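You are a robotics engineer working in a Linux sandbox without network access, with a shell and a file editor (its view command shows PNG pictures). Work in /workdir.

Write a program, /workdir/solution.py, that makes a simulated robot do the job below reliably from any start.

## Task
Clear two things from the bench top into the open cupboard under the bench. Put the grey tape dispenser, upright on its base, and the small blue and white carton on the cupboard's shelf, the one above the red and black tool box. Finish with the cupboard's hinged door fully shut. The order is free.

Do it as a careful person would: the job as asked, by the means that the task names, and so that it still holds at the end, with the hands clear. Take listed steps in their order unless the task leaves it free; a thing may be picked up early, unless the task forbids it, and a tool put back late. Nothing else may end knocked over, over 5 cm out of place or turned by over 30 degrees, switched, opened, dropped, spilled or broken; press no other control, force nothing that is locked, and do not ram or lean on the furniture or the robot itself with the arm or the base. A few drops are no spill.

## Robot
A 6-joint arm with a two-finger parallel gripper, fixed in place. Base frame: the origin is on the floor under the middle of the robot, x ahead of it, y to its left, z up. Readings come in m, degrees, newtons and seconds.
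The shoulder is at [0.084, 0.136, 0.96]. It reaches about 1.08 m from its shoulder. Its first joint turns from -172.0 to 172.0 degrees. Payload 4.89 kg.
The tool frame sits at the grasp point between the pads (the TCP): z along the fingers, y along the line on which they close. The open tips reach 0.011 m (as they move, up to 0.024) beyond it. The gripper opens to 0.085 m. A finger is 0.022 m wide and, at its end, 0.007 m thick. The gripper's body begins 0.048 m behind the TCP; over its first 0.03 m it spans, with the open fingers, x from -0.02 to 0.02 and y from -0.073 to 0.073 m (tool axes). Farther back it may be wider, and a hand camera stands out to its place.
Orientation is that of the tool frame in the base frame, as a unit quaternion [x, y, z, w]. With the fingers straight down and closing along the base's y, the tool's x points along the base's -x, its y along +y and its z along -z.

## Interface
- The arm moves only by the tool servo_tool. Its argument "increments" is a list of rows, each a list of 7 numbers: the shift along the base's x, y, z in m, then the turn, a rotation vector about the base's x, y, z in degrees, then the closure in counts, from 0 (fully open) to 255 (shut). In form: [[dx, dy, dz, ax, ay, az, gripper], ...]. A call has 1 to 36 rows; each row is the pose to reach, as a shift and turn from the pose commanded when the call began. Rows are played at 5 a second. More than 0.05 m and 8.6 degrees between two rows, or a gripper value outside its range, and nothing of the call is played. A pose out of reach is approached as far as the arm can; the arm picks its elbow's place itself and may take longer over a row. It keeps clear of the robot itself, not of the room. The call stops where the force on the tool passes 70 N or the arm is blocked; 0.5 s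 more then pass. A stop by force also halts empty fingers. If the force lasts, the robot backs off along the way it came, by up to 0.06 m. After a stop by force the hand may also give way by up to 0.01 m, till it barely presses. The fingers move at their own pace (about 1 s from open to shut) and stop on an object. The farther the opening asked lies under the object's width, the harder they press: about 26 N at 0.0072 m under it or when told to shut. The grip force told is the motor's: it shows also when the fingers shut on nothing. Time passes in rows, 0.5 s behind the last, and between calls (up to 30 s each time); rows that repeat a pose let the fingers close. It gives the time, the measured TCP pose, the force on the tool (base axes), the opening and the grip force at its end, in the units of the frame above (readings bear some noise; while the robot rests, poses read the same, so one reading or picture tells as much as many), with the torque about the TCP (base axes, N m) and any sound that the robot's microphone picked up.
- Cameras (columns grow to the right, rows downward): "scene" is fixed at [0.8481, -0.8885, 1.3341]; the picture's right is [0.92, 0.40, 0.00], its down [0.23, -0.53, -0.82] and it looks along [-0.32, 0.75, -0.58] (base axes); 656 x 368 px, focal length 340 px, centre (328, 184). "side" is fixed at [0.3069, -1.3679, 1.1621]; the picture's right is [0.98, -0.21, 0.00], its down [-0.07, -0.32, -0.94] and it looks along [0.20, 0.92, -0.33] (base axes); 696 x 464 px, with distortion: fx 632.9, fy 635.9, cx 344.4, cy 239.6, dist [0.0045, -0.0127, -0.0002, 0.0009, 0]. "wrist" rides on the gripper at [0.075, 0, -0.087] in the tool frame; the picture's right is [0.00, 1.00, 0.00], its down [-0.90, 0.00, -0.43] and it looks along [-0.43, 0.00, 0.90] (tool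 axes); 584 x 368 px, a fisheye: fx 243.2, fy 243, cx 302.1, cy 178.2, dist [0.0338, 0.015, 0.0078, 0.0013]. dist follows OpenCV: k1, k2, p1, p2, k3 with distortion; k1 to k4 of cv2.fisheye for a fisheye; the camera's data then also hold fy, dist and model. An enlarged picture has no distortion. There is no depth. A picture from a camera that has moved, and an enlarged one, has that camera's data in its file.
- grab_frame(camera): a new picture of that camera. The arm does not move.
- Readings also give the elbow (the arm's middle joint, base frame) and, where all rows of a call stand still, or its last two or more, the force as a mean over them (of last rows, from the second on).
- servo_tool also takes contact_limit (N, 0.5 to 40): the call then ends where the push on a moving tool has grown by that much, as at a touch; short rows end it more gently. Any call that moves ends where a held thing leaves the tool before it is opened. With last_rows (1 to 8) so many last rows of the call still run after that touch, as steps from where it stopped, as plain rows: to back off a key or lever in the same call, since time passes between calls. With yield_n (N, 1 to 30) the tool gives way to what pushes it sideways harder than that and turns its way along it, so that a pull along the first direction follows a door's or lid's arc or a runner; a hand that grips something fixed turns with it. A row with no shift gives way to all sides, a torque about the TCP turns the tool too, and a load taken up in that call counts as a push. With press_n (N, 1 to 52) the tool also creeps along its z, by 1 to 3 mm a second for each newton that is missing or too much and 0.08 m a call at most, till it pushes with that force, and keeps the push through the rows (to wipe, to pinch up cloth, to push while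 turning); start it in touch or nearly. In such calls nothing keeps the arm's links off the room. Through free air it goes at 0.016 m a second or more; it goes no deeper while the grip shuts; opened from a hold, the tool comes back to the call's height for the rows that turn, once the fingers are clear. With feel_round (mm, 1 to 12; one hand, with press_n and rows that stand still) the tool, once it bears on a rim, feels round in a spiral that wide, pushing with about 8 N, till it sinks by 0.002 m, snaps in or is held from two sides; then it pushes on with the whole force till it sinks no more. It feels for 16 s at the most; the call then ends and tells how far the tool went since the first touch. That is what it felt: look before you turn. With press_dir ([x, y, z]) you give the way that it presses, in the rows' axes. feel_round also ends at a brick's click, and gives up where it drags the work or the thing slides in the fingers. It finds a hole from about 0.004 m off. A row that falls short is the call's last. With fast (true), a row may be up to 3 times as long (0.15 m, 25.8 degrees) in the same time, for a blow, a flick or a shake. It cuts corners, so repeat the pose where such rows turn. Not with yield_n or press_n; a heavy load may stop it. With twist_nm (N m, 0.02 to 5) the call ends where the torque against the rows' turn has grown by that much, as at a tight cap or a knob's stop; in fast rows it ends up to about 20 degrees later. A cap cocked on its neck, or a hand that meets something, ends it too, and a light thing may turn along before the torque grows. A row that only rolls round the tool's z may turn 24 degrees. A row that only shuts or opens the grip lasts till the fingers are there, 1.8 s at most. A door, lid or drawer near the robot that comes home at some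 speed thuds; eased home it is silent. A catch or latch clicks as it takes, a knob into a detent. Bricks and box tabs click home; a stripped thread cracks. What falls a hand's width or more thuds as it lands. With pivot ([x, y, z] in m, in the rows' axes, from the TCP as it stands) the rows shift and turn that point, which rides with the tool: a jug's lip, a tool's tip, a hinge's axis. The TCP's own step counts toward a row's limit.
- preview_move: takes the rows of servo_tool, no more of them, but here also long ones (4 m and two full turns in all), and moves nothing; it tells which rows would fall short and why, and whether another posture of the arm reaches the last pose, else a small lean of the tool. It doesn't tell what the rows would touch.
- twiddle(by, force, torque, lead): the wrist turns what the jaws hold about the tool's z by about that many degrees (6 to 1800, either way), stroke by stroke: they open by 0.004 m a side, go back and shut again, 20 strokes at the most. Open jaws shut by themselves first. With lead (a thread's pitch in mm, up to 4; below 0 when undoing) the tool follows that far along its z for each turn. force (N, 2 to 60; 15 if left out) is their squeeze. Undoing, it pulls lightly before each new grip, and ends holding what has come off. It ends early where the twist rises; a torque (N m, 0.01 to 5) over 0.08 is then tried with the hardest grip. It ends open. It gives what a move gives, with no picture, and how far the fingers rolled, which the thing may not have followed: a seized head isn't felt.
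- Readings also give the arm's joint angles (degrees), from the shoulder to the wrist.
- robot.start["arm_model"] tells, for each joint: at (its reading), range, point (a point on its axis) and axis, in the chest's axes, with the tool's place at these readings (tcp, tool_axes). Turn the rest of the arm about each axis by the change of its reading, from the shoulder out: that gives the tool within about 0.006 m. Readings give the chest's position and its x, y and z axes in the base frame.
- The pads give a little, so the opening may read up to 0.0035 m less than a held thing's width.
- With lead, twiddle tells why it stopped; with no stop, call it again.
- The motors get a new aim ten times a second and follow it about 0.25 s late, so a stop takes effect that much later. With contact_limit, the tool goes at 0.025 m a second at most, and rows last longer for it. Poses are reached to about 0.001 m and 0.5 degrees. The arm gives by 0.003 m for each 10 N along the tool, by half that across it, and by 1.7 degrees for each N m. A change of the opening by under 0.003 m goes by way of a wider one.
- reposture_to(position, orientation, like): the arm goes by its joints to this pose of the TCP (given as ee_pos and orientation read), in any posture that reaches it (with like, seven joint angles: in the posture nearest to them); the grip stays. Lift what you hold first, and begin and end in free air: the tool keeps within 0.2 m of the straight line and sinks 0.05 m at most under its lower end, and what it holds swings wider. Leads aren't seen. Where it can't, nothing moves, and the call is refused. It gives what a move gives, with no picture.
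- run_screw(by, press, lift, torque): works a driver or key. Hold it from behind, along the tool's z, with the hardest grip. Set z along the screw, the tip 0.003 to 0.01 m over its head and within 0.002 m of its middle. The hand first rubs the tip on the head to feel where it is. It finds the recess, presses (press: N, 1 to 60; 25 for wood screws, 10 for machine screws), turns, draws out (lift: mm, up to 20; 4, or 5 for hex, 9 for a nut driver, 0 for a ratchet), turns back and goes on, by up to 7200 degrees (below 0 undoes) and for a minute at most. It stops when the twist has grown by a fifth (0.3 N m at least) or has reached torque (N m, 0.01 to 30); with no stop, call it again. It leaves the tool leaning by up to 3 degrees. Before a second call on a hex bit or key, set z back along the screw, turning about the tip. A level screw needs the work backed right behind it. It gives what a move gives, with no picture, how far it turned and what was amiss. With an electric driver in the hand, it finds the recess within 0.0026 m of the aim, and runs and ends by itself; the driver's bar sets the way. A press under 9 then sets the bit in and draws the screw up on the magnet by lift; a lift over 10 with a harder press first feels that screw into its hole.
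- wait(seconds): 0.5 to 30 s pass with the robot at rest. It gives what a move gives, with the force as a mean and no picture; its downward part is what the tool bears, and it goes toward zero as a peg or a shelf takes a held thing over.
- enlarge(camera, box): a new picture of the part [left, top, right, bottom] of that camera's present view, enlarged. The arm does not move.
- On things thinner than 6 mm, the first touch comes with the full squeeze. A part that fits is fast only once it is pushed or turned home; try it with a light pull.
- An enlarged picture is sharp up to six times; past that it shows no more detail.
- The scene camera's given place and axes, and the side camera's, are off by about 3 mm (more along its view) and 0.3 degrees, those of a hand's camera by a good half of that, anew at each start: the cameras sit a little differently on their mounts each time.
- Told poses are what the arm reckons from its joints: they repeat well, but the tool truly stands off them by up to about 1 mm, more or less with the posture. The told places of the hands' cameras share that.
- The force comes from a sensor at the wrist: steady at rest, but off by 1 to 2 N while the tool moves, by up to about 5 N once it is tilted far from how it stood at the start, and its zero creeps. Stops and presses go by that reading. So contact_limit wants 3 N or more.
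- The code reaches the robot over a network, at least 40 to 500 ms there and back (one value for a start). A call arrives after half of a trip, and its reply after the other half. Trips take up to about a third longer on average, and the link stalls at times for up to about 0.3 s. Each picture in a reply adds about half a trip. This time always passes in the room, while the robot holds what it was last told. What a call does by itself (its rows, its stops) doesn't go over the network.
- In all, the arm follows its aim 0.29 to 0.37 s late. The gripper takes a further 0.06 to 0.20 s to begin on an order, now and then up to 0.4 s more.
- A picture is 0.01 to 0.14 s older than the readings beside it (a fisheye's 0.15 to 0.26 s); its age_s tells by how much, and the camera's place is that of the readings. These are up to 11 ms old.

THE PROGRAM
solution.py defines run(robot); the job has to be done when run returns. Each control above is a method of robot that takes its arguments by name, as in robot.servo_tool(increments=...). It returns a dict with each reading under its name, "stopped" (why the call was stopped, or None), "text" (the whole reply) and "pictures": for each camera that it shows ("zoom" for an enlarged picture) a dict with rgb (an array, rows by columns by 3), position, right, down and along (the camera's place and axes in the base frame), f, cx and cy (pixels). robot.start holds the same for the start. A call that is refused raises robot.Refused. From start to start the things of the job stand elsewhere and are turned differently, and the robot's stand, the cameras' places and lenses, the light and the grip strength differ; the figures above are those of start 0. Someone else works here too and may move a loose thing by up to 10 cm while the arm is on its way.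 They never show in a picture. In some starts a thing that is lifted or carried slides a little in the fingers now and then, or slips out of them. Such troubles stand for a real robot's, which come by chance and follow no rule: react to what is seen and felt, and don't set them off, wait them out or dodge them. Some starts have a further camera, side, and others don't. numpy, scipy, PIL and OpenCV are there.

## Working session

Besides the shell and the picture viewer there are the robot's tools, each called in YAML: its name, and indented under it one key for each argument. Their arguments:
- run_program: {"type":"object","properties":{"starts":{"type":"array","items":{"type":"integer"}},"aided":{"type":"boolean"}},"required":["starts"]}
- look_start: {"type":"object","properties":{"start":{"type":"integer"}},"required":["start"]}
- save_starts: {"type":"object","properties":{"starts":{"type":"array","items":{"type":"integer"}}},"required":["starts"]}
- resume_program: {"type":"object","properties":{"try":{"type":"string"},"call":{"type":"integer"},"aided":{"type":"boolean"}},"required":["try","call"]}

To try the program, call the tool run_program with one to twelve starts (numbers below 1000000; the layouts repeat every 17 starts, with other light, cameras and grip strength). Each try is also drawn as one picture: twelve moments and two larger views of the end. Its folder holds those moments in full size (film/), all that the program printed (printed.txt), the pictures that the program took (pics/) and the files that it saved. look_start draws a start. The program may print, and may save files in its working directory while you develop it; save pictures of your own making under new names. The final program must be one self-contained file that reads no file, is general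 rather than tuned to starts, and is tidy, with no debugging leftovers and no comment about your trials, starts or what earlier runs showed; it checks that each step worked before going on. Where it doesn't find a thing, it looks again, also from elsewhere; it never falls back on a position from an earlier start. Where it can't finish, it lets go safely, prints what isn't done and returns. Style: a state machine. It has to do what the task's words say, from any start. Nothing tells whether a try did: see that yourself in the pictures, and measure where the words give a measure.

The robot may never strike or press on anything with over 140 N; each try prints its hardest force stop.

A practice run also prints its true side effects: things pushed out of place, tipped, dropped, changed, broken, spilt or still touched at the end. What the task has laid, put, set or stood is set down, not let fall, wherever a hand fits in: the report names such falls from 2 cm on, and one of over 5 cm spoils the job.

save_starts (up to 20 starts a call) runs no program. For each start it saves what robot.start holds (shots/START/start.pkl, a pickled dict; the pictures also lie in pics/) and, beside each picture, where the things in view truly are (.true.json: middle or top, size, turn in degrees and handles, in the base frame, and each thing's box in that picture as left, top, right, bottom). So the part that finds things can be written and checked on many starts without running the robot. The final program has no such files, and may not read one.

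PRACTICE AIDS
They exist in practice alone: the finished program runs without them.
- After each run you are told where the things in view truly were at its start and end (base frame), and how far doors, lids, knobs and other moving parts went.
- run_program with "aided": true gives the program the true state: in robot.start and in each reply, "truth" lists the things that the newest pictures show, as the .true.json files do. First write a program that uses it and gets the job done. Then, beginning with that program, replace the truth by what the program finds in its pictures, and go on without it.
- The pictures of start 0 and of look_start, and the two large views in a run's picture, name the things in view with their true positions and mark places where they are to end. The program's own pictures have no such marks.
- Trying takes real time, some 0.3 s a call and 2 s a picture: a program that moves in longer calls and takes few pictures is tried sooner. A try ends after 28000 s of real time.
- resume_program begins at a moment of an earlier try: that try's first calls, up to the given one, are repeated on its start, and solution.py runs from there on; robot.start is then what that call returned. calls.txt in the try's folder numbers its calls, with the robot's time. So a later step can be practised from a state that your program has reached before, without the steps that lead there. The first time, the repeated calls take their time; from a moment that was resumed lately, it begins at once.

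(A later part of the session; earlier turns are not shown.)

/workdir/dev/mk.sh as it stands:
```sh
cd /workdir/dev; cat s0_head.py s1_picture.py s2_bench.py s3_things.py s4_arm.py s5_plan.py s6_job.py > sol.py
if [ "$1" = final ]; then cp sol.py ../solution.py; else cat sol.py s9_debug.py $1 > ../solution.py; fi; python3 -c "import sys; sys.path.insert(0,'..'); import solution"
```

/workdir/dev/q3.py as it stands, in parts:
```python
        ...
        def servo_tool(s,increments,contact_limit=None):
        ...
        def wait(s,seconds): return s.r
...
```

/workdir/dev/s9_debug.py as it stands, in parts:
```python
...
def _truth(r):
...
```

```bash
cd /workdir; cat dev/s6_job.py
```

```text
# ---------------------------------------------------------------- the job

class State(Enum):
    """The job's states; each value names the method of Job that does it and gives the next."""
    FIND_BENCH = "find_bench"
    FIND_THINGS = "find_things"
    APPROACH = "approach"
    GRASP = "grasp"
    LIFT = "lift"
    CARRY_TO_EDGE = "carry_to_edge"
    CARRY_TO_SHELF = "carry_to_shelf"
    SET_DOWN = "set_down"
    CHECK_SHELF = "check_shelf"
    SHUT_DOOR = "shut_door"
    CHECK_DOOR = "check_door"
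    RECOVER = "recover"
    PUT_BACK = "put_back"
    FINISH = "finish"


class Job:
    THINGS = (DISPENSER, CARTON)
    BENCH, DOOR = "bench", "door"
    GOOD_MATCH, FAIR_MATCH = 0.5, 0.3    # for a thing in a new place, and where it was expected
    MOST_SLIDE = 0.01                    # in the fingers, before a thing is gripped anew
    MOST_SETBACKS, MOST_REGRIPS = 6, 2

    def __init__(self, robot):
        self.robot = robot
        self.arm = Arm(robot.start)
        self.hand = Hand(robot, self.arm)
        self.home = self.hand.pose
        self.plan = None             # the Planner, once the bench is found
        self.work = self.BENCH       # what is being worked on: BENCH, a thing or DOOR
        self.setbacks = Counter()    # for each such piece of work
        self.regrips = Counter()     # for each thing
        self.grip = None             # how the thing is to be held
        self.held = None             # that grip, while the thing is in the fingers
        self.way_to_grasp = []       # the poses by which the open hand comes to that grip
        self.way_back = []           # the poses that lead back to where the thing was taken from
        self.places_tried = []       # on the shelf, with the present grip
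        self.trail = []              # the poses by which the hand came in from free air
        self.door_felt_home = self.door_shut = False

    def run(self):
        state = State.FIND_BENCH
        while state:
            try:
                state = getattr(self, state.value)()
            except (Setback, self.robot.Refused) as setback:
                print(f"{state.name}: {setback}")
                self.setbacks[self.work] += 1
                stuck = self.setbacks[self.work] > self.MOST_SETBACKS + 2
                state = State.FINISH if stuck else State.RECOVER

    def is_given_up(self, work):
        return self.setbacks[work] >= self.MOST_SETBACKS

    # ---- moving

    def check_held(self):
        if self.held and not self.hand.has(self.held):
            raise Setback(f"the {self.work.name} slipped")

    def move(self, goal, shift=0.045):
        if self.arm.steps(self.hand.pose, goal, 0.002, DEG) == 1:
            return
        arrived = self.hand.move(goal, min(shift, 0.03) if self.held else shift)
        self.check_held()
        if not arrived:
            raise Setback(self.hand.reply["stopped"])

    def travel(self, goal):
        for stop in self.plan.route(self.hand.pose, goal, self.hand.opening, self.held):
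            self.move(stop)

    def creep(self, stops, force=10, shift=0.005):
        """Feels its way through some poses, leaving a trail. Tells whether it met something."""
        for stop in stops:
            self.trail.append(self.hand.pose)
            met = self.hand.feel(stop, force, shift)
            self.check_held()
            if met:
                return True
        return False

    def withdraw(self):
        while self.trail:
            self.move(self.trail[-1], 0.015)
            self.trail.pop()

    def let_go(self):
        """Opens the fingers, and notes where the thing that they held should now be."""
        if self.held:
            foot, axes = self.held.thing_at(self.hand.pose)
            foot[2] = board_height(self.hand.pose.position)
            if self.plan.is_over_board(foot):
                self.plan.seen[self.work] = Sighting(self.work, foot, bearing(axes[:, 0]))
        self.held = None
        self.hand.set_fingers(Hand.OPEN)
        if self.hand.opening < WIDE_OPEN - 0.005:
            raise Setback("the fingers did not open")

    def lower(self):
        """Lowers the held thing till the board under it bears it."""
        board = board_height(self.hand.pose.position)
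        over = self.hand.pose.position[2] - self.grip.height - board
        borne = self.creep([self.hand.pose.moved(up=-over - 0.012)], 12, 0.002)
        if not borne or self.held.lowest(self.hand.pose) > board + 0.02:
            raise Setback(f"the {self.work.name} was not felt to come to rest")

    # ---- looking

    def spot(self, picture, thing):
        """Tells whether the picture shows the thing standing under the hand, and notes where."""
        board, earlier = board_height(self.hand.pose.position), self.plan.seen.get(thing)
        hint = earlier.foot if earlier and board_height(earlier.foot) == board else None
        sighting = find_thing(picture, thing, board, self.plan.may_stand_at, hint)
        if sighting is None:
            return False
        expected = hint is not None and np.linalg.norm(sighting.foot - hint) < 0.015
        if sighting.match < (self.FAIR_MATCH if expected else self.GOOD_MATCH):
            return False
        self.plan.seen[thing] = sighting
        return True

    def search(self, things, views):
        """Looks from one view after another till all these things are seen. Gives the others."""
        for view in views:
            if not things:
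                break
            self.travel(view)
            picture = self.hand.look()
            things = [thing for thing in things if not self.spot(picture, thing)]
        return things

    def look_at_held(self):
        """Notes how the thing now hangs in the fingers. Gives the picture of what lies round it."""
        picture = self.hand.look()
        self.check_held()
        self.held = self.grip.as_seen(picture, self.hand.pose)
        picture.leave_out(self.held.corners(self.hand.pose), 6)
        return picture

    def is_over_board(self):
        return self.plan.is_over_board(self.held.thing_at(self.hand.pose)[0])

    def on_shelf(self):
        return [thing for thing, sighting in self.plan.seen.items() if is_low(sighting.foot)]

    def is_stowed(self, thing):
        """Whether the thing was last seen standing on the shelf, and wholly so."""
        if self.plan is None or thing not in self.on_shelf():
            return False
        sighting = self.plan.seen[thing]
        depth = self.plan.bench.local(sighting.box().corners())[:, 1].min()
        return sighting.match > 0 and depth > SHELF_FRONT

    def unstowed(self):
        return [thing for thing in self.THINGS if not self.is_stowed(thing)]

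    # ---- states

    def find_bench(self):
        attempt = self.setbacks[self.BENCH]
        swing = (0, -20, 20)[attempt % 3] * DEG
        self.move(Pose(turn(swing) @ self.home.position, self.home.heading + swing, self.home.lean))
        fixed = "side" if attempt % 2 and "side" in self.robot.start["pictures"] else "scene"
        rough, match = locate_bench([self.hand.look(fixed), self.hand.look()], attempt)
        if match < 0.75:
            raise Setback("the bench is not to be seen")
        self.plan, pictures = Planner(self.arm, rough), []
        for view in self.plan.cupboard_views():
            self.travel(view)
            pictures.append(self.hand.look())
        self.plan.bench, match = refine_bench(pictures, rough)
        if match < 0.45:
            raise Setback("the cupboard's edges are not where they were expected")
        return State.FIND_THINGS

    def find_things(self):
        wanted = [thing for thing in self.unstowed() if not self.is_given_up(thing)]
        if not wanted:
            return State.SHUT_DOOR
        self.work = wanted[0]
        views = [self.plan.bench_views(), self.plan.shelf_views()]
        if self.work in self.on_shelf():
            views.reverse()
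        missing = self.search(wanted, chain(*views))
        to_move = [thing for thing in wanted if thing not in missing and not self.is_stowed(thing)]
        if to_move:
            self.work = to_move[0]
            self.grip, self.way_to_grasp = self.plan.grasp(to_move)
            self.work = self.grip.thing
            return State.APPROACH
        if missing:
            self.work = missing[0]
            raise Setback(f"the {self.work.name} is not to be seen")
        return State.SHUT_DOOR

    def approach(self):
        for _ in range(4):
            aim = self.way_to_grasp[-1]
            self.travel(self.way_to_grasp[0])
            picture = self.hand.look()
            if self.work not in [thing for thing in self.unstowed() if self.spot(picture, thing)]:
                raise Setback(f"the {self.work.name} is not where it was")
            self.grip, self.way_to_grasp = self.plan.grasp([self.work])
            if self.arm.steps(aim, self.way_to_grasp[-1], 0.012, 6 * DEG) == 1:
                return State.GRASP
        raise Setback(f"the {self.work.name} does not keep its place")

    def grasp(self):
        first, *others = self.way_to_grasp
        self.move(first)
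        self.creep(others, 8)
        if np.linalg.norm(self.hand.pose.position - others[-1].position) > 0.006:
            raise Setback("the fingers met something on their way")
        if not self.grip.is_ready(self.hand.look(), self.hand.pose):
            raise Setback(f"the {self.work.name} is not between the fingers")
        self.hand.set_fingers(Hand.SHUT)
        if not self.hand.has(self.grip):
            raise Setback(f"the fingers did not close on the {self.work.name}'s sides")
        self.held, self.places_tried = self.grip, []
        del self.plan.seen[self.work]
        return State.LIFT

    def lift(self):
        in_cupboard = is_low(self.hand.pose.position)
        if not in_cupboard:
            self.trail = [self.hand.pose.at_least(self.plan.cruise(self.held))]
        self.way_back = list(self.trail)
        self.withdraw()
        return State.CARRY_TO_SHELF if in_cupboard else State.CARRY_TO_EDGE

    def carry_to_edge(self):
        """Lets the thing leave the bench top only if it still sits well in the fingers."""
        self.travel(self.plan.at_edge(self.plan.cruise(self.held), self.grip.lean))
        self.look_at_held()
        slid = self.held.height - self.grip.height > self.MOST_SLIDE
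        if slid and self.regrips[self.work] < self.MOST_REGRIPS:
            print(f"CARRY_TO_EDGE: the {self.work.name} has slid in the fingers")
            self.regrips[self.work] += 1
            return State.PUT_BACK
        return State.CARRY_TO_SHELF

    def carry_to_shelf(self):
        self.travel(self.plan.place(self.held, self.places_tried)[0])
        picture = self.look_at_held()
        for thing in self.on_shelf():  # it may have been moved meanwhile
            self.spot(picture, thing)
        return State.SET_DOWN

    def set_down(self):
        first, *others, place = self.plan.place(self.held, self.places_tried)
        self.places_tried.append(place)
        self.travel(first)
        if self.creep(others) and not self.is_over_board():
            raise Setback("something is in the way in the cupboard")
        self.lower()
        self.let_go()
        self.withdraw()
        return State.CHECK_SHELF

    def check_shelf(self):
        for thing in self.search(self.on_shelf(), self.plan.shelf_views()):
            self.plan.seen[thing].match = 0.0
        if not self.is_stowed(self.work):
            raise Setback(f"the {self.work.name} is not seen standing on the shelf")
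        return State.FIND_THINGS

    def shut_door(self):
        self.work = self.DOOR
        *arc, shut = self.plan.door_arc()
        self.travel(arc[0].moved(up=0.18))
        self.hand.set_fingers(Hand.SHUT)
        self.move(arc[0].moved(up=0.07))
        if self.creep(arc[:1], 8):
            raise Setback("the fingers met something beside the door")
        parts = np.array_split(arc, 1 + len(arc) // Hand.ROWS)
        swung = all(self.hand.play(part, contact_limit=20) for part in parts)
        stopped = swung and self.hand.feel(shut.moved(0.015), 15, 0.002)
        at_frame = np.linalg.norm(self.hand.pose.position - shut.position) < 0.012
        self.door_felt_home = stopped and at_frame
        pushed_to = wrap(self.hand.pose.heading - shut.heading)
        self.plan.bench = replace(self.plan.bench, door_angle=pushed_to)
        away = self.hand.pose.moved(-0.08)
        self.trail = [away.moved(up=0.18), away]
        self.withdraw()
        return State.CHECK_DOOR

    def check_door(self):
        self.travel(self.plan.door_view())
        self.let_go()
        self.plan.bench = measure_door(self.hand.look(), self.plan.bench)
        self.door_shut = self.door_felt_home and self.plan.bench.door_angle < 1.2 * DEG
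        if not self.door_shut:
            raise Setback("the door is not both felt and seen to be shut")
        return State.FINISH

    def recover(self):
        """Gets the hand into free air after a setback, and picks what to try next."""
        self.hand.settle(1.0)
        if not self.held or self.hand.is_empty:
            self.let_go()
        elif not self.hand.has(self.grip):  # the fingers have caught a slipping thing by its top
            self.held = replace(self.grip, width=self.hand.opening, height=self.work.size[2])
            return State.PUT_BACK
        self.withdraw()
        again = not self.is_given_up(self.work)
        if self.held:
            return State.CARRY_TO_SHELF if again and len(self.places_tried) < 3 else State.PUT_BACK
        if self.work in self.THINGS:
            return State.FIND_THINGS
        if again:
            return State.FIND_BENCH if self.work == self.BENCH else State.SHUT_DOOR
        return State.FINISH

    def put_back(self):
        """Sets the thing down where it was taken from or, if it is badly held, where it is."""
        if self.hand.has(self.grip) or not self.is_over_board():
            sag = self.grip.lowest(self.hand.pose) - self.held.lowest(self.hand.pose)
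            first, *others = [pose.moved(up=sag) for pose in self.way_back]
            self.travel(first)
            self.creep(others)
        self.lower()
        self.let_go()
        self.withdraw()
        return State.FIND_THINGS

    def finish(self):
        left = [f"the {thing.name} is not seen standing on the shelf"
                for thing in self.unstowed()]
        left += [f"the {self.work.name} could not be set down anywhere"] if self.held else []
        left += [] if self.door_shut else ["the door is not known to be shut"]
        print("Not done: " + "; ".join(left) if left else "Done.")


def run(robot):
    Job(robot).run()
```

```bash
cd /workdir; ls runs/019_start44444 runs/019_start44444/*/; cat runs/019_start44444/printed.txt; cat runs/019_start44444/calls.txt | cut -c1-260
```

```text
runs/019_start44444:
calls.txt
film
film.png
pics
printed.txt
solution.py

runs/019_start44444/film/:
00_0s.png
01_1s.png
02_11s.png
03_17s.png
04_27s.png
05_33s.png
06_51s.png
07_56s.png
08_62s.png
09_68s.png
10_75s.png
11_76s.png

runs/019_start44444/pics/:
000_scene.json
000_scene.png
000_side.json
000_side.png
000_wrist.json
000_wrist.png
002_scene.json
002_scene.png
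004_wrist.json
004_wrist.png
008_wrist.json
008_wrist.png
012_wrist.json
012_wrist.png
016_wrist.json
016_wrist.png
021_wrist.json
021_wrist.png
025_wrist.json
025_wrist.png
LIFT: the tape dispenser slipped
PUT_BACK: the tape dispenser was not felt to come to rest
PUT_BACK: the tape dispenser was not felt to come to rest
PUT_BACK: the tape dispenser was not felt to come to rest
PUT_BACK: the tape dispenser was not felt to come to rest
PUT_BACK: the tape dispenser was not felt to come to rest
PUT_BACK: the tape dispenser was not felt to come to rest
PUT_BACK: the tape dispenser was not felt to come to rest
PUT_BACK: the tape dispenser was not felt to come to rest
Not done: the tape dispenser is not seen standing on the shelf; the carton is not seen standing on the shelf; the tape dispenser could not be set down anywhere; the door is not known to be shut
1 1.1 s wait
2 1.1 s grab_frame
3 2.2 s wait
4 2.3 s grab_frame
5 11.5 s servo_tool
6 12.5 s wait
7 12.6 s grab_frame
8 16.2 s servo_tool
9 17.2 s wait
10 17.3 s grab_frame
11 27.3 s servo_tool
12 28.4 s wait
13 28.5 s grab_frame
14 33.0 s servo_tool
15 34.3 s servo_tool
16 35.4 s wait
17 35.4 s grab_frame
18 43.1 s servo_tool
19 44.1 s wait
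20 44.2 s grab_frame
21 47.3 s servo_tool
22 50.8 s servo_tool
23 52.3 s wait
24 54.3 s servo_tool
25 55.9 s wait
26 57.4 s servo_tool
27 59.0 s wait
28 60.5 s servo_tool
29 62.1 s wait
30 63.6 s servo_tool
31 65.2 s wait
32 66.8 s servo_tool
33 68.4 s wait
34 69.9 s servo_tool
35 71.5 s wait
36 73.0 s servo_tool
37 74.6 s wait
38 76.1 s servo_tool
```

```bash
cd /workdir; cat dev/s0_head.py dev/s4_arm.py
```

```text
"""Put the tape dispenser and the carton on the cupboard's shelf, then shut the cupboard's door.

The job is a state machine (class Job). The bench, its door and the two things are found by
fitting their shapes to pictures, and every route is checked against those shapes before the
arm takes it. Lengths are in m and angles in radians, in the base frame unless said otherwise.
"""
from collections import Counter
from dataclasses import dataclass, replace
from enum import Enum
from functools import cached_property
from itertools import chain, product

import cv2
import numpy as np
from scipy.ndimage import map_coordinates
from scipy.optimize import differential_evolution, minimize
from scipy.spatial.transform import Rotation

DEG = np.pi / 180
UP = np.array([0.0, 0.0, 1.0])


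# ---------------------------------------------------------------- geometry

def level(angle):
    """The level unit vector with this bearing."""
    return np.array([np.cos(angle), np.sin(angle), 0.0])


def turn(angle):
    """The axes of a frame turned about the vertical."""
    return np.column_stack([level(angle), level(angle + np.pi / 2), UP])


def bearing(vector):
    return np.arctan2(vector[1], vector[0])


def wrap(angle, period=2 * np.pi):
    return (angle + period / 2) % period - period / 2


def corners(low, high):
    return np.array(list(product(*zip(low, high))), float)


@dataclass
class Box:
    """A box that spans low..high in a frame of its own."""
    low: tuple
    high: tuple
    origin: np.ndarray
    axes: np.ndarray

    def corners(self):
        return self.origin + corners(self.low, self.high) @ self.axes.T

    def distance(self, points):
        local = (points - self.origin) @ self.axes
        return np.linalg.norm(local - np.clip(local, self.low, self.high), axis=-1)

    def is_hit(self, origin, rays):
        start, rays = (origin - self.origin) @ self.axes, self.axes.T @ rays.T + 1e-12
        first, second = (self.low - start)[:, None] / rays, (self.high - start)[:, None] / rays
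        enter, leave = np.minimum(first, second).max(0), np.maximum(first, second).min(0)
        return leave > np.maximum(enter, 0)


# ---------------------------------------------------------------- the arm

WIDE_OPEN = 0.085


@dataclass
class Pose:
    """A pose of the tool whose fingers close along a level line.

    The camera's side faces `heading`, and the fingers lean that way from straight down by `lean`.
    """
    position: np.ndarray
    heading: float
    lean: float

    @property
    def axes(self):
        ahead = level(self.heading)
        x = np.cos(self.lean) * ahead + np.sin(self.lean) * UP
        z = np.sin(self.lean) * ahead - np.cos(self.lean) * UP
        return np.column_stack([x, level(self.heading - np.pi / 2), z])

    def moved(self, ahead=0.0, up=0.0):
        return replace(self, position=self.position + ahead * level(self.heading) + up * UP)

    def drawn_back(self, distance):
        return replace(self, position=self.position - distance * self.axes[:, 2])

    def at_least(self, height):
        return self.moved(up=max(height - self.position[2], 0))


@dataclass(frozen=True)
class Grip:
    """How the tool stands to a thing that it holds across its width."""
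    thing: Thing
    width: float         # between the fingers
    facing: float        # the tool's heading from the thing's x
    along: float         # the grasp point along the thing's x
    height: float        # the grasp point over the thing's foot
    lean: float          # the tool's, when the thing is level

    def pose(self, foot, yaw):
        """The tool's pose when the thing stands level at this place."""
        return Pose(foot + self.along * level(yaw) + self.height * UP, yaw + self.facing, self.lean)

    def thing_at(self, pose):
        """The thing's foot and axes when the tool is at this pose."""
        own = self.pose(np.zeros(3), 0.0)
        axes = pose.axes @ own.axes.T
        return pose.position - axes @ own.position, axes

    def corners(self, pose):
        return self.thing.box(*self.thing_at(pose)).corners()

    def lowest(self, pose):
        return self.corners(pose)[:, 2].min()

    def rods(self, pose):
        return [(back, front, 0.0) for back, front in zip(*np.split(self.corners(pose), 2))]

    def is_ready(self, picture, pose):
        """Whether the hand's camera shows the thing between the open fingers, as planned."""
        foot, axes = self.thing_at(pose)
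        middle = foot + self.thing.size[2] / 2 * UP
        patch = Patch(picture, colour_shares(picture), self.thing, middle)
        seen_foot, yaw = patch.settle(foot, bearing(axes[:, 0]), 0.006)
        return np.linalg.norm(seen_foot - foot) < 0.015 and patch.colour_match(seen_foot, yaw) > 0.4

    def as_seen(self, picture, pose):
        """This grip with the slide and the tilt that the held thing's edges show in a picture."""
        slope = np.gradient(cv2.GaussianBlur(picture.rgb, (0, 0), 1.5), axis=1)
        contrast = np.sqrt(abs(slope).max(axis=2))

        def changed(slide, tilt):
            return replace(self, height=self.height + slide, lean=self.lean + tilt)

        def misfit(values):
            slide, tilt, aside, skew = values
            foot, axes = changed(slide, tilt).thing_at(pose)
            points = foot + (self.thing.edges @ turn(skew) + (0, aside, 0)) @ axes.T
            return -map_coordinates(contrast, picture.pixels(points).T[::-1], order=1).sum()

        bounds = [(-0.008, 0.04), (-20 * DEG, 20 * DEG), (-0.004, 0.004), (-1.2 * DEG, 1.2 * DEG)]
        best = differential_evolution(misfit, bounds, maxiter=40, tol=0, polish=False, seed=0)
        return changed(max(best.x[0], 0), best.x[1])


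class Arm:
    """The arm's reach and shape, with the elbow up and the wrist as it is at the start."""
    JOINTS = [0, 1, 3, 4, 5, 6]
    LEVER = 0.3          # turns the angle left to a joint's stop into a gap

    def __init__(self, start):
        model = start["arm_model"]
        point, axis = np.array(model["point"])[self.JOINTS], np.array(model["axis"])[self.JOINTS]
        self.base = point[0] + start["chest position"]
        self.upper_arm, self.forearm = np.linalg.norm(
            np.cross(np.diff(point[1:4], axis=0), axis[1]), axis=1)
        self.offset = (point[4] - point[0]) @ axis[1]
        self.wrist = abs((point[5] - point[4]) @ axis[4])
        self.hand = (model["tcp"] - point[4]) @ axis[5]
        self.low, self.high = np.array(model["range"])[self.JOINTS].T * DEG
        self.stand = [Box((-0.22, -0.12, 0.72), (0.17, 0.12, 0.8), np.zeros(3), np.eye(3)),
                      Box((-0.14, -0.08, -1), (0.08, 0.08, 0.08), self.base, np.eye(3))]

    def plane(self, pose):
        """The bearing of the arm's upright plane."""
        centre = pose.drawn_back(self.hand).position - self.base
        return bearing(centre) - np.arcsin(min(self.offset / np.hypot(*centre[:2]), 1))

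    def swivel(self, pose):
        """The heading from the arm's plane; the last joint's stops lie near 0 and a full turn."""
        return (pose.heading - self.plane(pose)) % (2 * np.pi)

    def pose_with(self, position, swivel, lean):
        out = position - self.base
        aside = (self.offset + self.hand * np.sin(lean) * np.sin(swivel)) / np.hypot(*out[:2])
        return Pose(position, bearing(out) - np.arcsin(np.clip(aside, -1, 1)) + swivel, lean)

    def between(self, start, end, shares):
        """Poses on the straight way, turning the way round that the last joint allows."""
        first, last = (np.r_[pose.position, self.swivel(pose), pose.lean] for pose in (start, end))
        return [self.pose_with(row[:3], *row[3:]) for row in first + np.outer(shares, last - first)]

    def steps(self, start, end, shift, angle):
        """Into how many steps of this size the straight way falls."""
        poses = self.between(start, end, np.linspace(0, 1, 9))
        swing = 8 * abs(wrap(np.diff([pose.heading for pose in poses]))).max()
        return 1 + int(max(np.linalg.norm(end.position - start.position) / shift,
                           np.hypot(swing, end.lean - start.lean) / angle))

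    def rods(self, pose):
        """The links as rods (end, end, radius), and the gap left to the end of the reach."""
        plane, along = self.plane(pose), pose.axes[:, 2]
        out, side = level(plane), level(plane + np.pi / 2)
        pitch = np.arctan2(-along @ out, -along[2])
        link = np.cos(pitch) * out - np.sin(pitch) * UP
        centre = pose.position - self.hand * along
        knee = centre - self.wrist * link
        wrist = knee - self.offset * side
        reach = wrist - self.base
        cosine = ((reach @ reach - self.upper_arm ** 2 - self.forearm ** 2)
                  / (2 * self.upper_arm * self.forearm))
        bend = np.arccos(np.clip(cosine, -1, 1))
        stoop = np.arctan2(reach @ out, reach[2]) - np.arctan2(
            self.forearm * np.sin(bend), self.upper_arm + self.forearm * cosine)
        roll = np.arctan2(np.cross(link, along) @ pose.axes[:, 0], -link @ pose.axes[:, 0])
        joints = np.array([plane, stoop, bend, stoop + bend - pitch, np.arccos(along @ side), roll])
        spare = min(self.upper_arm + self.forearm - np.linalg.norm(reach),
                    self.LEVER * np.minimum(joints - self.low, self.high - joints).min())
        elbow = self.base + self.upper_arm * (np.sin(stoop) * out + np.cos(stoop) * UP)
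        outer_elbow = elbow + self.offset * side
        return [(outer_elbow - (elbow - self.base) / 2, outer_elbow, 0.06),
                (outer_elbow + 0.02 * side, elbow, 0.06), (elbow, wrist, 0.047),
                (wrist - 0.02 * side, knee, 0.045), (knee - 0.025 * link, centre, 0.045),
                (centre - 0.028 * along, pose.position - 0.125 * along, 0.044)], spare

    @staticmethod
    def hand_rods(pose, opening):
        """The hand's camera, its cable box, and its knuckles and fingers, as rods."""
        rods = [((0.04, 0, -0.12), (0.08, 0, -0.098), 0.021),
                ((-0.044, 0, -0.09), (-0.044, 0, -0.11), 0.02)]
        for side in (-1, 1):
            pad = side * opening / 2
            rods += [((0, pad + side * 0.013, -0.04), (0, side * 0.05, -0.085), 0.02),
                     ((0, pad, -0.025), (0, pad, 0.002), 0.012)]
        axes = pose.axes
        return [(pose.position + axes @ a, pose.position + axes @ b, r) for a, b, r in rods]

    def room(self, stops, obstacles, opening, grip=None):
        """The least gap, to an obstacle or the end of the reach, on the way through some poses."""
        poses, rods, gaps = list(stops[-1:]), [], []
        for start, end in zip(stops, stops[1:]):
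            count = self.steps(start, end, 0.02, 8 * DEG)
            poses += self.between(start, end, np.arange(count) / count)
        for pose in poses:
            links, spare = self.rods(pose)
            rods += links + self.hand_rods(pose, opening) + (grip.rods(pose) if grip else [])
            gaps.append(spare)
        starts, ends, radii = map(np.array, zip(*rods))
        points = np.linspace(starts, ends, 10)
        return min(gaps + [(box.distance(points) - radii).min() for box in obstacles + self.stand])


class Hand:
    """Moves the tool and keeps the robot's newest readings."""
    OPEN, SHUT = 0, 255
    ROWS = 36

    def __init__(self, robot, arm):
        self.robot, self.arm = robot, arm
        self.reply, self.closure = robot.start, self.OPEN

    @property
    def pose(self):
        axes = Rotation.from_quat(self.reply["orientation"]).as_matrix()
        heading = bearing(axes[:, 1]) + np.pi / 2
        lean = np.arctan2(axes[:, 2] @ level(heading), -axes[2, 2])
        return Pose(np.array(self.reply["ee_pos"]), heading, lean)

    @property
    def opening(self):
        return self.reply["grip_width"]

    @property
    def is_empty(self):
        return self.opening < 0.005 or self.reply["gripper_force"] < 5

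    def has(self, grip):
        return not self.is_empty and abs(self.opening - grip.width) < 0.006

    def play(self, poses, **options):
        """One row for each pose. Tells whether they all ran."""
        position, facing = self.reply["ee_pos"], Rotation.from_quat(self.reply["orientation"])
        rows = [(pose.position - position).tolist()
                + (Rotation.from_matrix(pose.axes) * facing.inv()).as_rotvec(degrees=True).tolist()
                + [self.closure] for pose in poses]
        self.reply = self.robot.servo_tool(increments=rows, **options)
        return not self.reply["stopped"]

    def move(self, goal, shift):
        """Eases straight to a pose, by `shift` a row at most. Tells whether it got there."""
        start = self.pose
        rows = 2 + int(1.5 * self.arm.steps(start, goal, shift, 7 * DEG))
        calls = -(-rows // self.ROWS)
        time = np.linspace(0, 1, 1 - (-rows // calls))[1:]
        eased = time ** 2 * (3 - 2 * time)
        return all(self.play(self.arm.between(start, goal, (call + eased) / calls))
                   for call in range(calls))

    def feel(self, goal, force, shift=0.005):
        """Goes slowly toward a pose. Tells whether it was stopped on the way."""
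        start = self.pose
        rows = min(self.arm.steps(start, goal, shift, 2 * DEG), self.ROWS)
        poses = self.arm.between(start, goal, np.arange(1, rows + 1) / rows)
        return not self.play(poses, contact_limit=force)

    def set_fingers(self, closure):
        self.closure = closure
        self.play([self.pose] * 8)

    def settle(self, seconds):
        self.reply = self.robot.wait(seconds=seconds)

    def look(self, camera="wrist"):
        self.settle(0.5)
        return Picture({**self.reply, **self.robot.grab_frame(camera=camera)}, camera)
```

```bash
cd /workdir; cat dev/s5_plan.py dev/s9_debug.py dev/p6.py dev/ed.py
```

```text
# ---------------------------------------------------------------- planning

class Setback(Exception):
    """A step did not work."""


def is_low(point):
    """Whether a point lies at the cupboard's level, not the bench top's."""
    return point[2] < BENCH_TOP - 0.12


def board_height(point):
    """The height at which things stand, at the level of this point."""
    return SHELF_TOP if is_low(point) else BENCH_TOP


class Planner:
    """Keeps what has been seen, and chooses poses and routes that stay clear of it."""
    ROOM, LEAST_ROOM = 0.011, 0.002
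    LEANS = (43 * DEG, 47 * DEG)     # at these the wrist fits under the bench top
    SAG = 0.03                       # room under a carried thing, in case it slides

    def __init__(self, arm, bench):
        self.arm, self.bench = arm, bench
        self.seen = {}               # the newest sighting of each thing that is not in the hand

    def room(self, stops, opening=WIDE_OPEN, grip=None, but=None):
        things = [sighting.box() for thing, sighting in self.seen.items() if thing is not but]
        return self.arm.room(stops, self.bench.obstacles() + things, opening, grip)

    def choose(self, options, room, what, enough=ROOM):
        """The first option with room enough, or else the one with the most."""
        best, most = None, min(self.LEAST_ROOM, enough)
        for option in options:
            gap = room(option)
            if gap >= enough:
                return option
            if gap > most:
                best, most = option, gap
        if best is None:
            raise Setback(f"no room for {what}")
        return best

    def is_over_board(self, point):
        """Whether the shelf or the bench top would bear a thing let down from this point."""
        u, v, _ = self.bench.local(point)
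        return u < -0.03 and v > (SHELF_FRONT if is_low(point) else BENCH_FRONT) + 0.02

    def may_stand_at(self, point):
        """Whether a point lies over the shelf, or over the free part of the bench top."""
        u, v, _ = self.bench.local(point)
        if is_low(point):
            return -CUPBOARD_WIDTH < u < 0 and SHELF_FRONT - 0.015 < v < BENCH_BACK
        free = all(strip.distance(point) > 0.001 for strip in self.bench.clutter())
        return free and u < 0 and BENCH_FRONT - 0.015 < v < BENCH_BACK

    def facing_bench(self, u, v, z, lean):
        return Pose(self.bench.point(u, v, z), self.bench.yaw + np.pi / 2, lean)

    def before_robot(self, u, v, z):
        """A point of the bench's frame, with u counted from the robot."""
        return self.bench.point(self.bench.local(self.arm.base)[0] + u, v, z)

    # ---- views for the hand's camera

    def cupboard_views(self):
        return [self.facing_bench(u, v, BENCH_TOP + 0.26, 25 * DEG)
                for u, v in ((-0.3, -0.38), (-0.2, -0.08))]

    def bench_views(self):
        places = ((0, 0.07, 0.28, 25), (0.2, 0.08, 0.24, 50), (-0.15, 0.1, 0.24, 60),
                  (0.05, 0.2, 0.22, 140), (0.42, 0.06, 0.24, 60))
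        views = (self.arm.pose_with(self.before_robot(u, v, BENCH_TOP + z), swivel * DEG, 27 * DEG)
                 for u, v, z, swivel in places)
        return (view for view in views if self.room([view]) > self.ROOM)

    def shelf_views(self):
        places = ((-0.24, 0.04, 0.125), (-0.19, -0.03, 0.15), (-0.3, 0.02, 0.125))
        views = (self.facing_bench(u, v, SHELF_TOP + z, 50 * DEG) for u, v, z in places)
        return (view for view in views if self.room([view]) > self.ROOM)

    def door_view(self):
        return self.facing_bench(-0.3, -0.2, BENCH_TOP + 0.18, 30 * DEG)

    # ---- routes through free air

    def cruise(self, grip):
        """The tool's height at which it, or what it holds, passes over the things on the bench."""
        if grip is None:
            return BENCH_TOP + 0.14
        tops = [sighting.foot[2] + thing.size[2] for thing, sighting in self.seen.items()]
        return max(tops + [BENCH_TOP + 0.02]) + self.SAG + grip.height

    def at_edge(self, height, lean):
        """The last pose over the bench top on the way to the cupboard."""
        return self.facing_bench(-0.3, 0.06, height, lean)

    def routes(self, start, goal, grip):
        """Ways from one pose to another, the plainest first."""
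        def way_up(pose, height):
            if not is_low(pose.position):
                raised = pose.at_least(height)
                return [pose, raised] if self.arm.rods(raised)[1] > self.LEAST_ROOM else [pose]
            mouth = self.facing_bench(-0.21, -0.14, SHELF_TOP + 0.13, pose.lean)
            edge = [self.at_edge(height, pose.lean)] if grip else []
            return [pose, mouth, mouth.at_least(height)] + edge

        if is_low(start.position) and is_low(goal.position):
            yield from ([start, goal], way_up(start, 0)[:2] + [goal])
            return
        for height in self.cruise(grip) + np.array([0, 0.05, 0.12]):
            out, back = way_up(start, height), way_up(goal, height)[::-1]
            yield out + back
            near = self.before_robot(0.1, 0.03, height)
            turns = [self.arm.pose_with(near, self.arm.swivel(pose), pose.lean)
                     for pose in (out[-1], back[0])]
            yield out + turns + back

    def route(self, start, goal, opening, grip):
        """The poses to go through, from the start on, to reach a goal."""
        def room(stops):
            return self.room(stops, opening, grip)

        enough = min(self.ROOM, room([start]) - 0.002, max(room([goal]) - 0.002, 0.001))
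        return self.choose(self.routes(start, goal, grip), room, "the arm's way", enough)[1:]

    # ---- close work

    def way_onto_shelf(self, pose):
        over = pose.moved(up=0.02)
        return [pose.moved(-0.14, 0.075), over.moved(-0.05, 0.005), over, pose]

    def grasp(self, things):
        """A grip on one of these things, and the poses by which the open hand comes to it."""
        def options():
            for skew, thing, lean in product((0, 4, -4, 8, -8), things, self.LEANS):
                sighting = self.seen[thing]
                for grip in (Grip(thing, thing.size[1], *hold, lean) for hold in thing.holds):
                    pose = grip.pose(sighting.foot, sighting.yaw)
                    pose = replace(pose, heading=pose.heading + skew * DEG)
                    low = is_low(pose.position)
                    yield grip, self.way_onto_shelf(pose) if low else [pose.drawn_back(0.1), pose]

        def room(option):
            grip, way = option
            lifted = [] if is_low(way[-1].position) else [way[-1].at_least(self.cruise(grip))]
            return self.room(way + lifted, but=grip.thing)

        return self.choose(options(), room, "a grasp")

    def place(self, grip, tried):
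        """The poses by which a held thing comes to a free place on the shelf, not one tried.

        If the thing hangs low, the hand gains headroom by reaching less far or leaning more.
        """
        sides = (-0.17, -0.19, -0.32, -0.34, -0.3, -0.21, -0.25, -0.36, -0.14, -0.11)
        leans = sorted((*self.LEANS, 52 * DEG), key=lambda lean: abs(lean - grip.lean))
        shallow = SHELF_FRONT + grip.thing.size[0] / 2 + 0.025
        reaches = [(0.155, leans[0])] + [(shallow, lean) for lean in leans]

        def options():
            for heading, (v, lean), u in product((90, 80, 100, 70), reaches, sides):
                yaw = self.bench.yaw + heading * DEG - grip.facing
                pose = replace(grip.pose(self.bench.point(u, v, SHELF_TOP), yaw), lean=lean)
                pose = pose.moved(up=SHELF_TOP - grip.lowest(pose))
                if all(np.linalg.norm(pose.position - old.position) > 0.05 for old in tried):
                    yield self.way_onto_shelf(pose)

        def room(way):
            return min(self.room(way[:-1], grip=grip), self.room(way[-1:]))

        return self.choose(options(), room, "a place on the shelf")

    def at_door(self, angle, radius):
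        """The pose with the shut fingertips on the outer face of the door at this angle."""
        share = ramp(angle, 85 * DEG, 10 * DEG)
        lean, direction = share * 50 * DEG, self.bench.yaw + angle
        hinge = self.bench.point(0, 0, DOOR_TOP - 0.026 - 0.02 * share)
        tips = 0.024 * np.sin(lean) + 0.011 * np.cos(lean)
        return Pose(hinge - radius * level(direction), direction + np.pi / 2, lean).moved(-tips)

    def door_arc(self):
        """The poses that push the door from just outside it to ajar, and last to shut."""
        first = max(self.bench.door_angle, 5 * DEG) + 7 * DEG
        angles = np.r_[np.arange(5 * DEG, first, DEG)[::-1], 0]
        arcs = ([self.at_door(angle, radius) for angle in angles] for radius in (0.33, 0.26, 0.2))
        return self.choose(arcs, lambda arc: self.arm.room(arc, [self.bench.top()], 0), "the door")




# ======== practice-only logging ========
import pickle
_LOG=[];_PICS=[];_S={}
def _p(*a): _LOG.append(' '.join(str(x) for x in a))
def _truth(r):
    o=''
    for t in r.get('truth') or []:
        if t['name'] in('tape dispenser','spare parts carton') and 'ee_pos' in r:
            d=np.array(t['centre'])-r['ee_pos']
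            if np.linalg.norm(d)<.09:
                A=Rotation.from_quat(r['orientation']).as_matrix();h=bearing(A[:,1])+np.pi/2
                o+=f" <{t['name'][:4]} rel {(d@turn(h)*1000).round().astype(int)} tilt {t['tilt']} yaw {wrap(t['yaw']*DEG-h,np.pi)/DEG:.0f} z {t['foot_top_z'][0]}>"
            elif _S.get(t['name'])!=t['centre']: o+=f" <{t['name'][:4]} {t['centre']} yaw {t['yaw']} tilt {t['tilt']}>"
            _S[t['name']]=t['centre']
    return o
class _Proxy:
    def __init__(s,r): s.r=r; s.start=r.start; s.Refused=r.Refused; s.n=0; s.last=r.start
    def __getattr__(s,name):
        def f(**kw):
            r=getattr(s.r,name)(**kw); s.n+=1
            if name=='grab_frame':
                _PICS.append({**s.last,**r,'n':s.n,'state':_S.get('state')}); _p(f'  {s.n} pic#{len(_PICS)-1}',_truth({**s.last,**r}))
            else:
                s.last=r
                if name!='wait' or r.get('heard'): _p(f"  {s.n} t{r['clock']} r{len(kw.get('increments',[]))} {kw.get('contact_limit','')} {np.round(r['ee_pos'],3)} F{r['contact_force']} w{r['grip_width']} g{r['gripper_force']} {(r['stopped'] or '')[:60]} {r.get('heard','')}",_truth(r))
            return r
        return f
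def _fmt(x):
    if isinstance(x,tuple): return ' '.join(_fmt(i) for i in x)
    if isinstance(x,Sighting): return f'{x.thing.name} {x.foot.round(3)} yaw {x.yaw/DEG:.1f} match {x.match:.2f}'
    if isinstance(x,Bench): return f'{x.x:.4f} {x.y:.4f} {x.yaw/DEG:.2f} door {x.door_angle/DEG:.1f}'
    if isinstance(x,Grip): return f'facing {x.facing/DEG:.0f} along {x.along:.4f} h {x.height:.4f} lean {x.lean/DEG:.1f}'
    return f'{x:.2f}' if isinstance(x,float) else str(x)
def _wrapf(f,name):
    def g(*a,**k):
        r=f(*a,**k); _p('   =',name,_fmt(r)); return r
    return g
for _n in('locate_bench','refine_bench','measure_door','find_thing'): globals()[_n]=_wrapf(globals()[_n],_n)
Grip.as_seen=_wrapf(Grip.as_seen,'as_seen')
Grip.is_ready=_wrapf(Grip.is_ready,'is_ready')
def _wraps(f,name):
    def g(self):
        _p(name); _S['state']=name
        try: return f(self)
        except Exception as e: _p('!!',repr(e)); raise
    return g
for _s in State: setattr(Job,_s.value,_wraps(getattr(Job,_s.value),_s.name))
_run=run
def run(robot):
    try: _run(_Proxy(robot))
    finally:
        open('log.txt','w').write('\n'.join(_LOG)+'\n'); pickle.dump(_PICS,open('pics.pkl','wb'))
# practice: grip badly (as after a long slide) and/or come in too low, to exercise the reactions
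_pl=Planner.place; _done=set()
def _pl2(self,grip,tried):
    way=_pl(self,grip,tried)
    if _S['mode']==0 and _S['state']=='SET_DOWN' and grip.thing not in _done:
        _done.add(grip.thing); return [way[0]]+[p.moved(up=-.04) for p in way[1:]]
    return way
Planner.place=_pl2
_sf=Hand.set_fingers
def _sf2(self,c):
    if _S['mode']==1 and c==255 and _S['state']=='GRASP': self.move(self.pose.moved(up=.022),.01)
    _sf(self,c)
Hand.set_fingers=_sf2
_run2=run
def run(robot):
    t=[t for t in robot.start['truth'] if t['name']=='tape dispenser'][0]
    _S['mode']=int(t['yaw']>0); Job.MOST_REGRIPS=0
    _run2(robot)
def sub(f,a,b,n=1):
    s=open(f).read(); assert a in s,(f,a); open(f,'w').write(s.replace(a,b) if n==0 else s.replace(a,b,n))
def cut(f,a,b,new):
    s=open(f).read(); i=s.index(a); j=s.index(b,i); open(f,'w').write(s[:i]+new+s[j:])
```

View /workdir/runs/019_start44444/film.png

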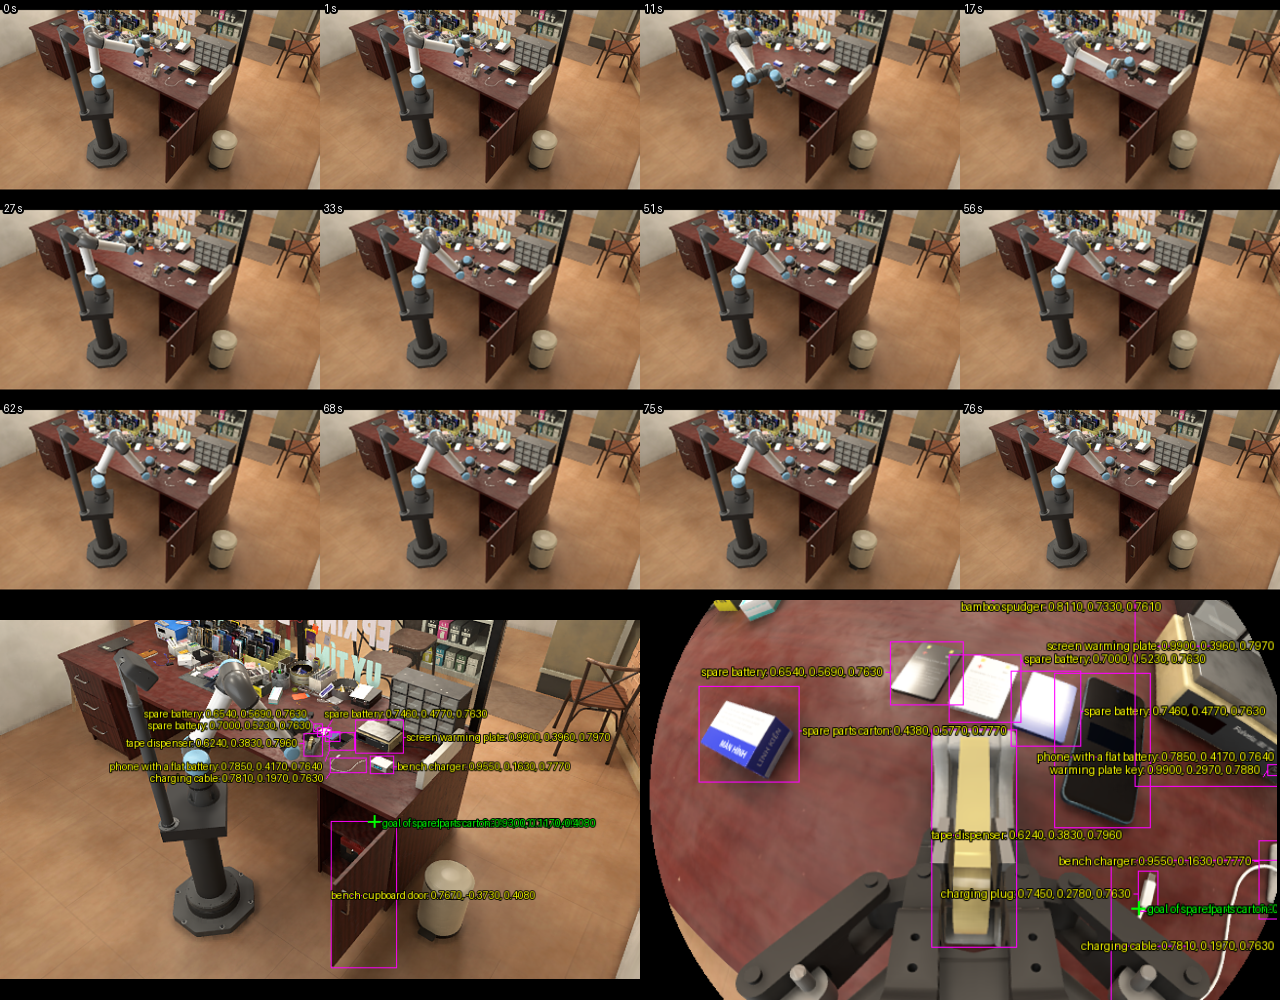

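```bash
cd /workdir; bash dev/mk.sh; sed -n 1,110p dev/s3_things.py
```

```text
# ---------------------------------------------------------------- the two things

def prism(profile, *sides):
    """The points of a side profile (x, z in mm), at each of these y."""
    return np.array([(x, y, z) for x, z in profile for y in sides]) / 1000


def dotted(*profile):
    return [(x, np.interp(x, *zip(*profile))) for x in range(profile[0][0], profile[-1][0], 3)]


def disc(x, z, radius):
    return [(x + radius * np.cos(a), z + radius * np.sin(a)) for a in np.arange(16) * np.pi / 8]


def oblong(left, right, bottom, top):
    return list(product((left, right), (bottom, top)))


def dispenser_parts():
    post = [(-73, 0), (-73, 56), (-60, 57), (-48, 34), (-48, 0)]
    waist = [(-50, 0), (-50, 31), (0, 35), (0, 0)]
    hump = [(-5, 0), (-5, 35), (24, 50), (36, 49), (62, 36), (72, 20), (73, 0)]
    parts = [("plain", prism(oblong(-73, 72, 0, 22), -18, 18)), ("plain", prism(post, -18, 18)),
             ("yellow", prism(disc(28, 40, 32), -9.5, 9.5)),
             ("yellow", prism([(-67, 57), (24, 72)], -9.5, 9.5))]
    for side in (-1, 1):
        parts.append(("any", prism(disc(28, 40, 15), 9.5 * side, 22 * side)))
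        parts += [("plain", prism(piece, 18 * side, 28 * side)) for piece in (post, waist, hump)]
    return parts


def dispenser_edges():
    tape = dotted((-67, 57), (24, 72), (40, 70), (51, 63))
    wall = dotted((-73, 56), (-60, 57), (-48, 32), (-5, 35), (24, 50), (36, 49), (62, 36))
    return np.vstack([prism(tape, -9.5, 9.5), prism(wall, -28, 28)])


def carton_parts():
    return [("plain", prism(oblong(-50, 50, 0, 9), -28, 28)),
            ("blue", prism(oblong(-50, 50, 9, 35), -28, 28)),
            ("plain", prism(oblong(-50, 50, 35, 35), -7, 28))]


def carton_edges():
    return prism(dotted((-48, 35), (49, 35)), -27.3, -7, 27.3)


@dataclass(frozen=True, eq=False)
class Thing:
    """A thing to put away, in its own frame: x along it, the origin under its middle."""
    name: str
    size: tuple
    parts: list          # (colour, corners) of convex parts; later ones hide earlier ones
    edges: np.ndarray    # points on the lengthwise edges that show from above
    mark: str            # the colour that tells it from other things
    holds: list          # (facing, along, height) as in Grip, with the palm just clear of it

    def box(self, foot, axes):
        length, width, height = self.size
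        return Box((-length / 2, -width / 2, 0), (length / 2, width / 2, height), foot, axes)


DISPENSER = Thing("tape dispenser", (0.15, 0.058, 0.072), dispenser_parts(), dispenser_edges(),
                  "yellow", [(np.pi, 0.018, 0.033), (0.0, 0.01, 0.038)])
CARTON = Thing("carton", (0.1, 0.056, 0.035), carton_parts(), carton_edges(),
               "blue", [(np.pi, 0.005, 0.025), (0.0, -0.005, 0.025)])
COLOURS = ("none", "any", "plain", "yellow", "blue")


@dataclass
class Sighting:
    """Where a thing stands, and how well it matched a picture there (0: only expected)."""
    thing: Thing
    foot: np.ndarray
    yaw: float
    match: float = 0.0

    def box(self):
        return self.thing.box(self.foot, turn(self.yaw))


def colour_shares(picture):
    """How much each pixel looks like each colour of the things, and like bench or floor."""
    redness, yellowness = picture.tints
    brightness = picture.rgb[..., 1] / (np.percentile(picture.rgb[picture.usable, 1], 25) + 1)
    wood = max(np.median(redness[picture.usable]), 0.4)  # the redder, the more it tints the rest
    plain = ramp(np.hypot(redness - 0.03, yellowness - 0.03) / wood, 0.45, 0.22)
    yellow = ramp(yellowness - redness, 0.06, 0.14) * ramp(yellowness, 0.12, 0.2)
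    blue = ramp(-yellowness, 0.06, 0.2)
    ground = ramp(redness / wood, 0.22, 0.45) * (1 - np.maximum.reduce([plain, yellow, blue]))
    return {"plain": plain * ramp(brightness, 0.6, 1.0), "yellow": yellow, "blue": blue,
            "any": 1 - ground, "ground": ground}


class Patch:
    """A square of a picture, laid flat on a level plane, in which a thing's shape is tried."""
    SIDE, STEP = 240, 0.0012

    def __init__(self, picture, shares, thing, middle):
        self.thing, self.origin, self.middle = thing, picture.origin, middle
        grid = (np.indices((self.SIDE,) * 2)[::-1].reshape(2, -1).T - self.SIDE / 2) * self.STEP
        pixels = picture.pixels(middle + np.c_[grid, np.zeros(len(grid))])
        pixels = np.float32(pixels).reshape(self.SIDE, self.SIDE, 2)

        def flat(layer):
            return cv2.remap(np.float32(layer * picture.usable), pixels, None, cv2.INTER_LINEAR)

        self.usable, self.ground = flat(1.0), flat(shares["ground"])
        washed_out = 0.5 * shares["plain"]  # under gloss any colour may look plain
```

run_program:
  starts: [44444]
  aided: true

```text
start 44444: the program ran to its end; ended at 275 s after 111 calls; force stops 0; side effects: none; picture: runs/020_start44444/film.png
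truly, at the start (base frame, m): tape dispenser middle [0.622, 0.384, 0.796], turned -114.0 degrees; bench cupboard shelf top [0.93, 0.117, 0.408], turned -45.0 degrees; spare parts carton middle [0.438, 0.577, 0.777], turned -44.0 degrees; bench cupboard door middle [0.767, -0.373, 0.408], turned to 90.0 degrees (shut 0.0, open 110.0); charging plug middle [0.745, 0.278, 0.763], turned -45.0 degrees; charging cable middle [0.781, 0.197, 0.763]; phone with a flat battery middle [0.785, 0.417, 0.764], turned 135.0 degrees; spare battery middle [0.746, 0.477, 0.763], turned -45.0 degrees; spare battery middle [0.7, 0.523, 0.763], turned -45.0 degrees; spare battery middle [0.654, 0.569, 0.763], turned -45.0 degrees
truly, at the end (base frame, m): tape dispenser middle [0.938, 0.022, 0.444], turned -135.0 degrees; spare parts carton middle [0.832, 0.129, 0.425], turned -135.0 degrees; bench cupboard door middle [0.78, -0.032, 0.408], turned to -0.0 degrees (shut 0.0, open 110.0); charging cable middle [0.781, 0.197, 0.763]
truly, parts that move: bench cupboard door turns from 0 (shut) to 110 (open) degrees: 90 at the start, -0 to 90 on the way, -0 at the end; warming plate key slides from 0 (shut) to 2 (open) mm: -0 at the start, -0 to -0 on the way, -0 at the end; tool box lid turns from 0 (shut) to 105 (open) degrees: -0 at the start, -0 to -0 on the way, -0 at the end; left tool box catch turns from 0 (shut) to 100 (open) degrees: 0 at the start, 0 to 0 on the way, 0 at the end; pedal bin lid turns from 0 (shut) to 94 (open) degrees: -0 at the start, -0 to -0 on the way, -0 at the end
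LIFT: the carton slipped
Done.
```

```bash
cd /workdir; cat > dev/p7.py <<'EOF'
# practice: probe a resumed moment
def run(robot):
    def show(tag,r):
        print(tag, r['clock'], np.round(r['ee_pos'],4), 'F',r['contact_force'],'T',r['wrist_torque'],'w',r['grip_width'],'g',r['gripper_force'],r.get('stopped'),r.get('heard',''),_truth(r))
    show('start',robot.start); print(robot.start['text'][:900])
    r=robot.wait(seconds=1.0); show('wait',r)
    p=robot.grab_frame(camera='wrist'); print(_truth({**r,**p}))
    p=robot.enlarge(camera='side',box=[330,90,510,260]) if 'side' in robot.start.get('pictures',{'side':1}) or True else None
    for i in range(14):
        if r['ee_pos'][2]<0.76+0.02: break
        r=robot.servo_tool(increments=[[0,0,-0.002*k,0,0,0,255] for k in range(1,5)],contact_limit=12); show('down',r)
        if r['stopped']: break
    robot.grab_frame(camera='wrist')
EOF
bash dev/mk.sh p7.py
```

```text
(no output)
```

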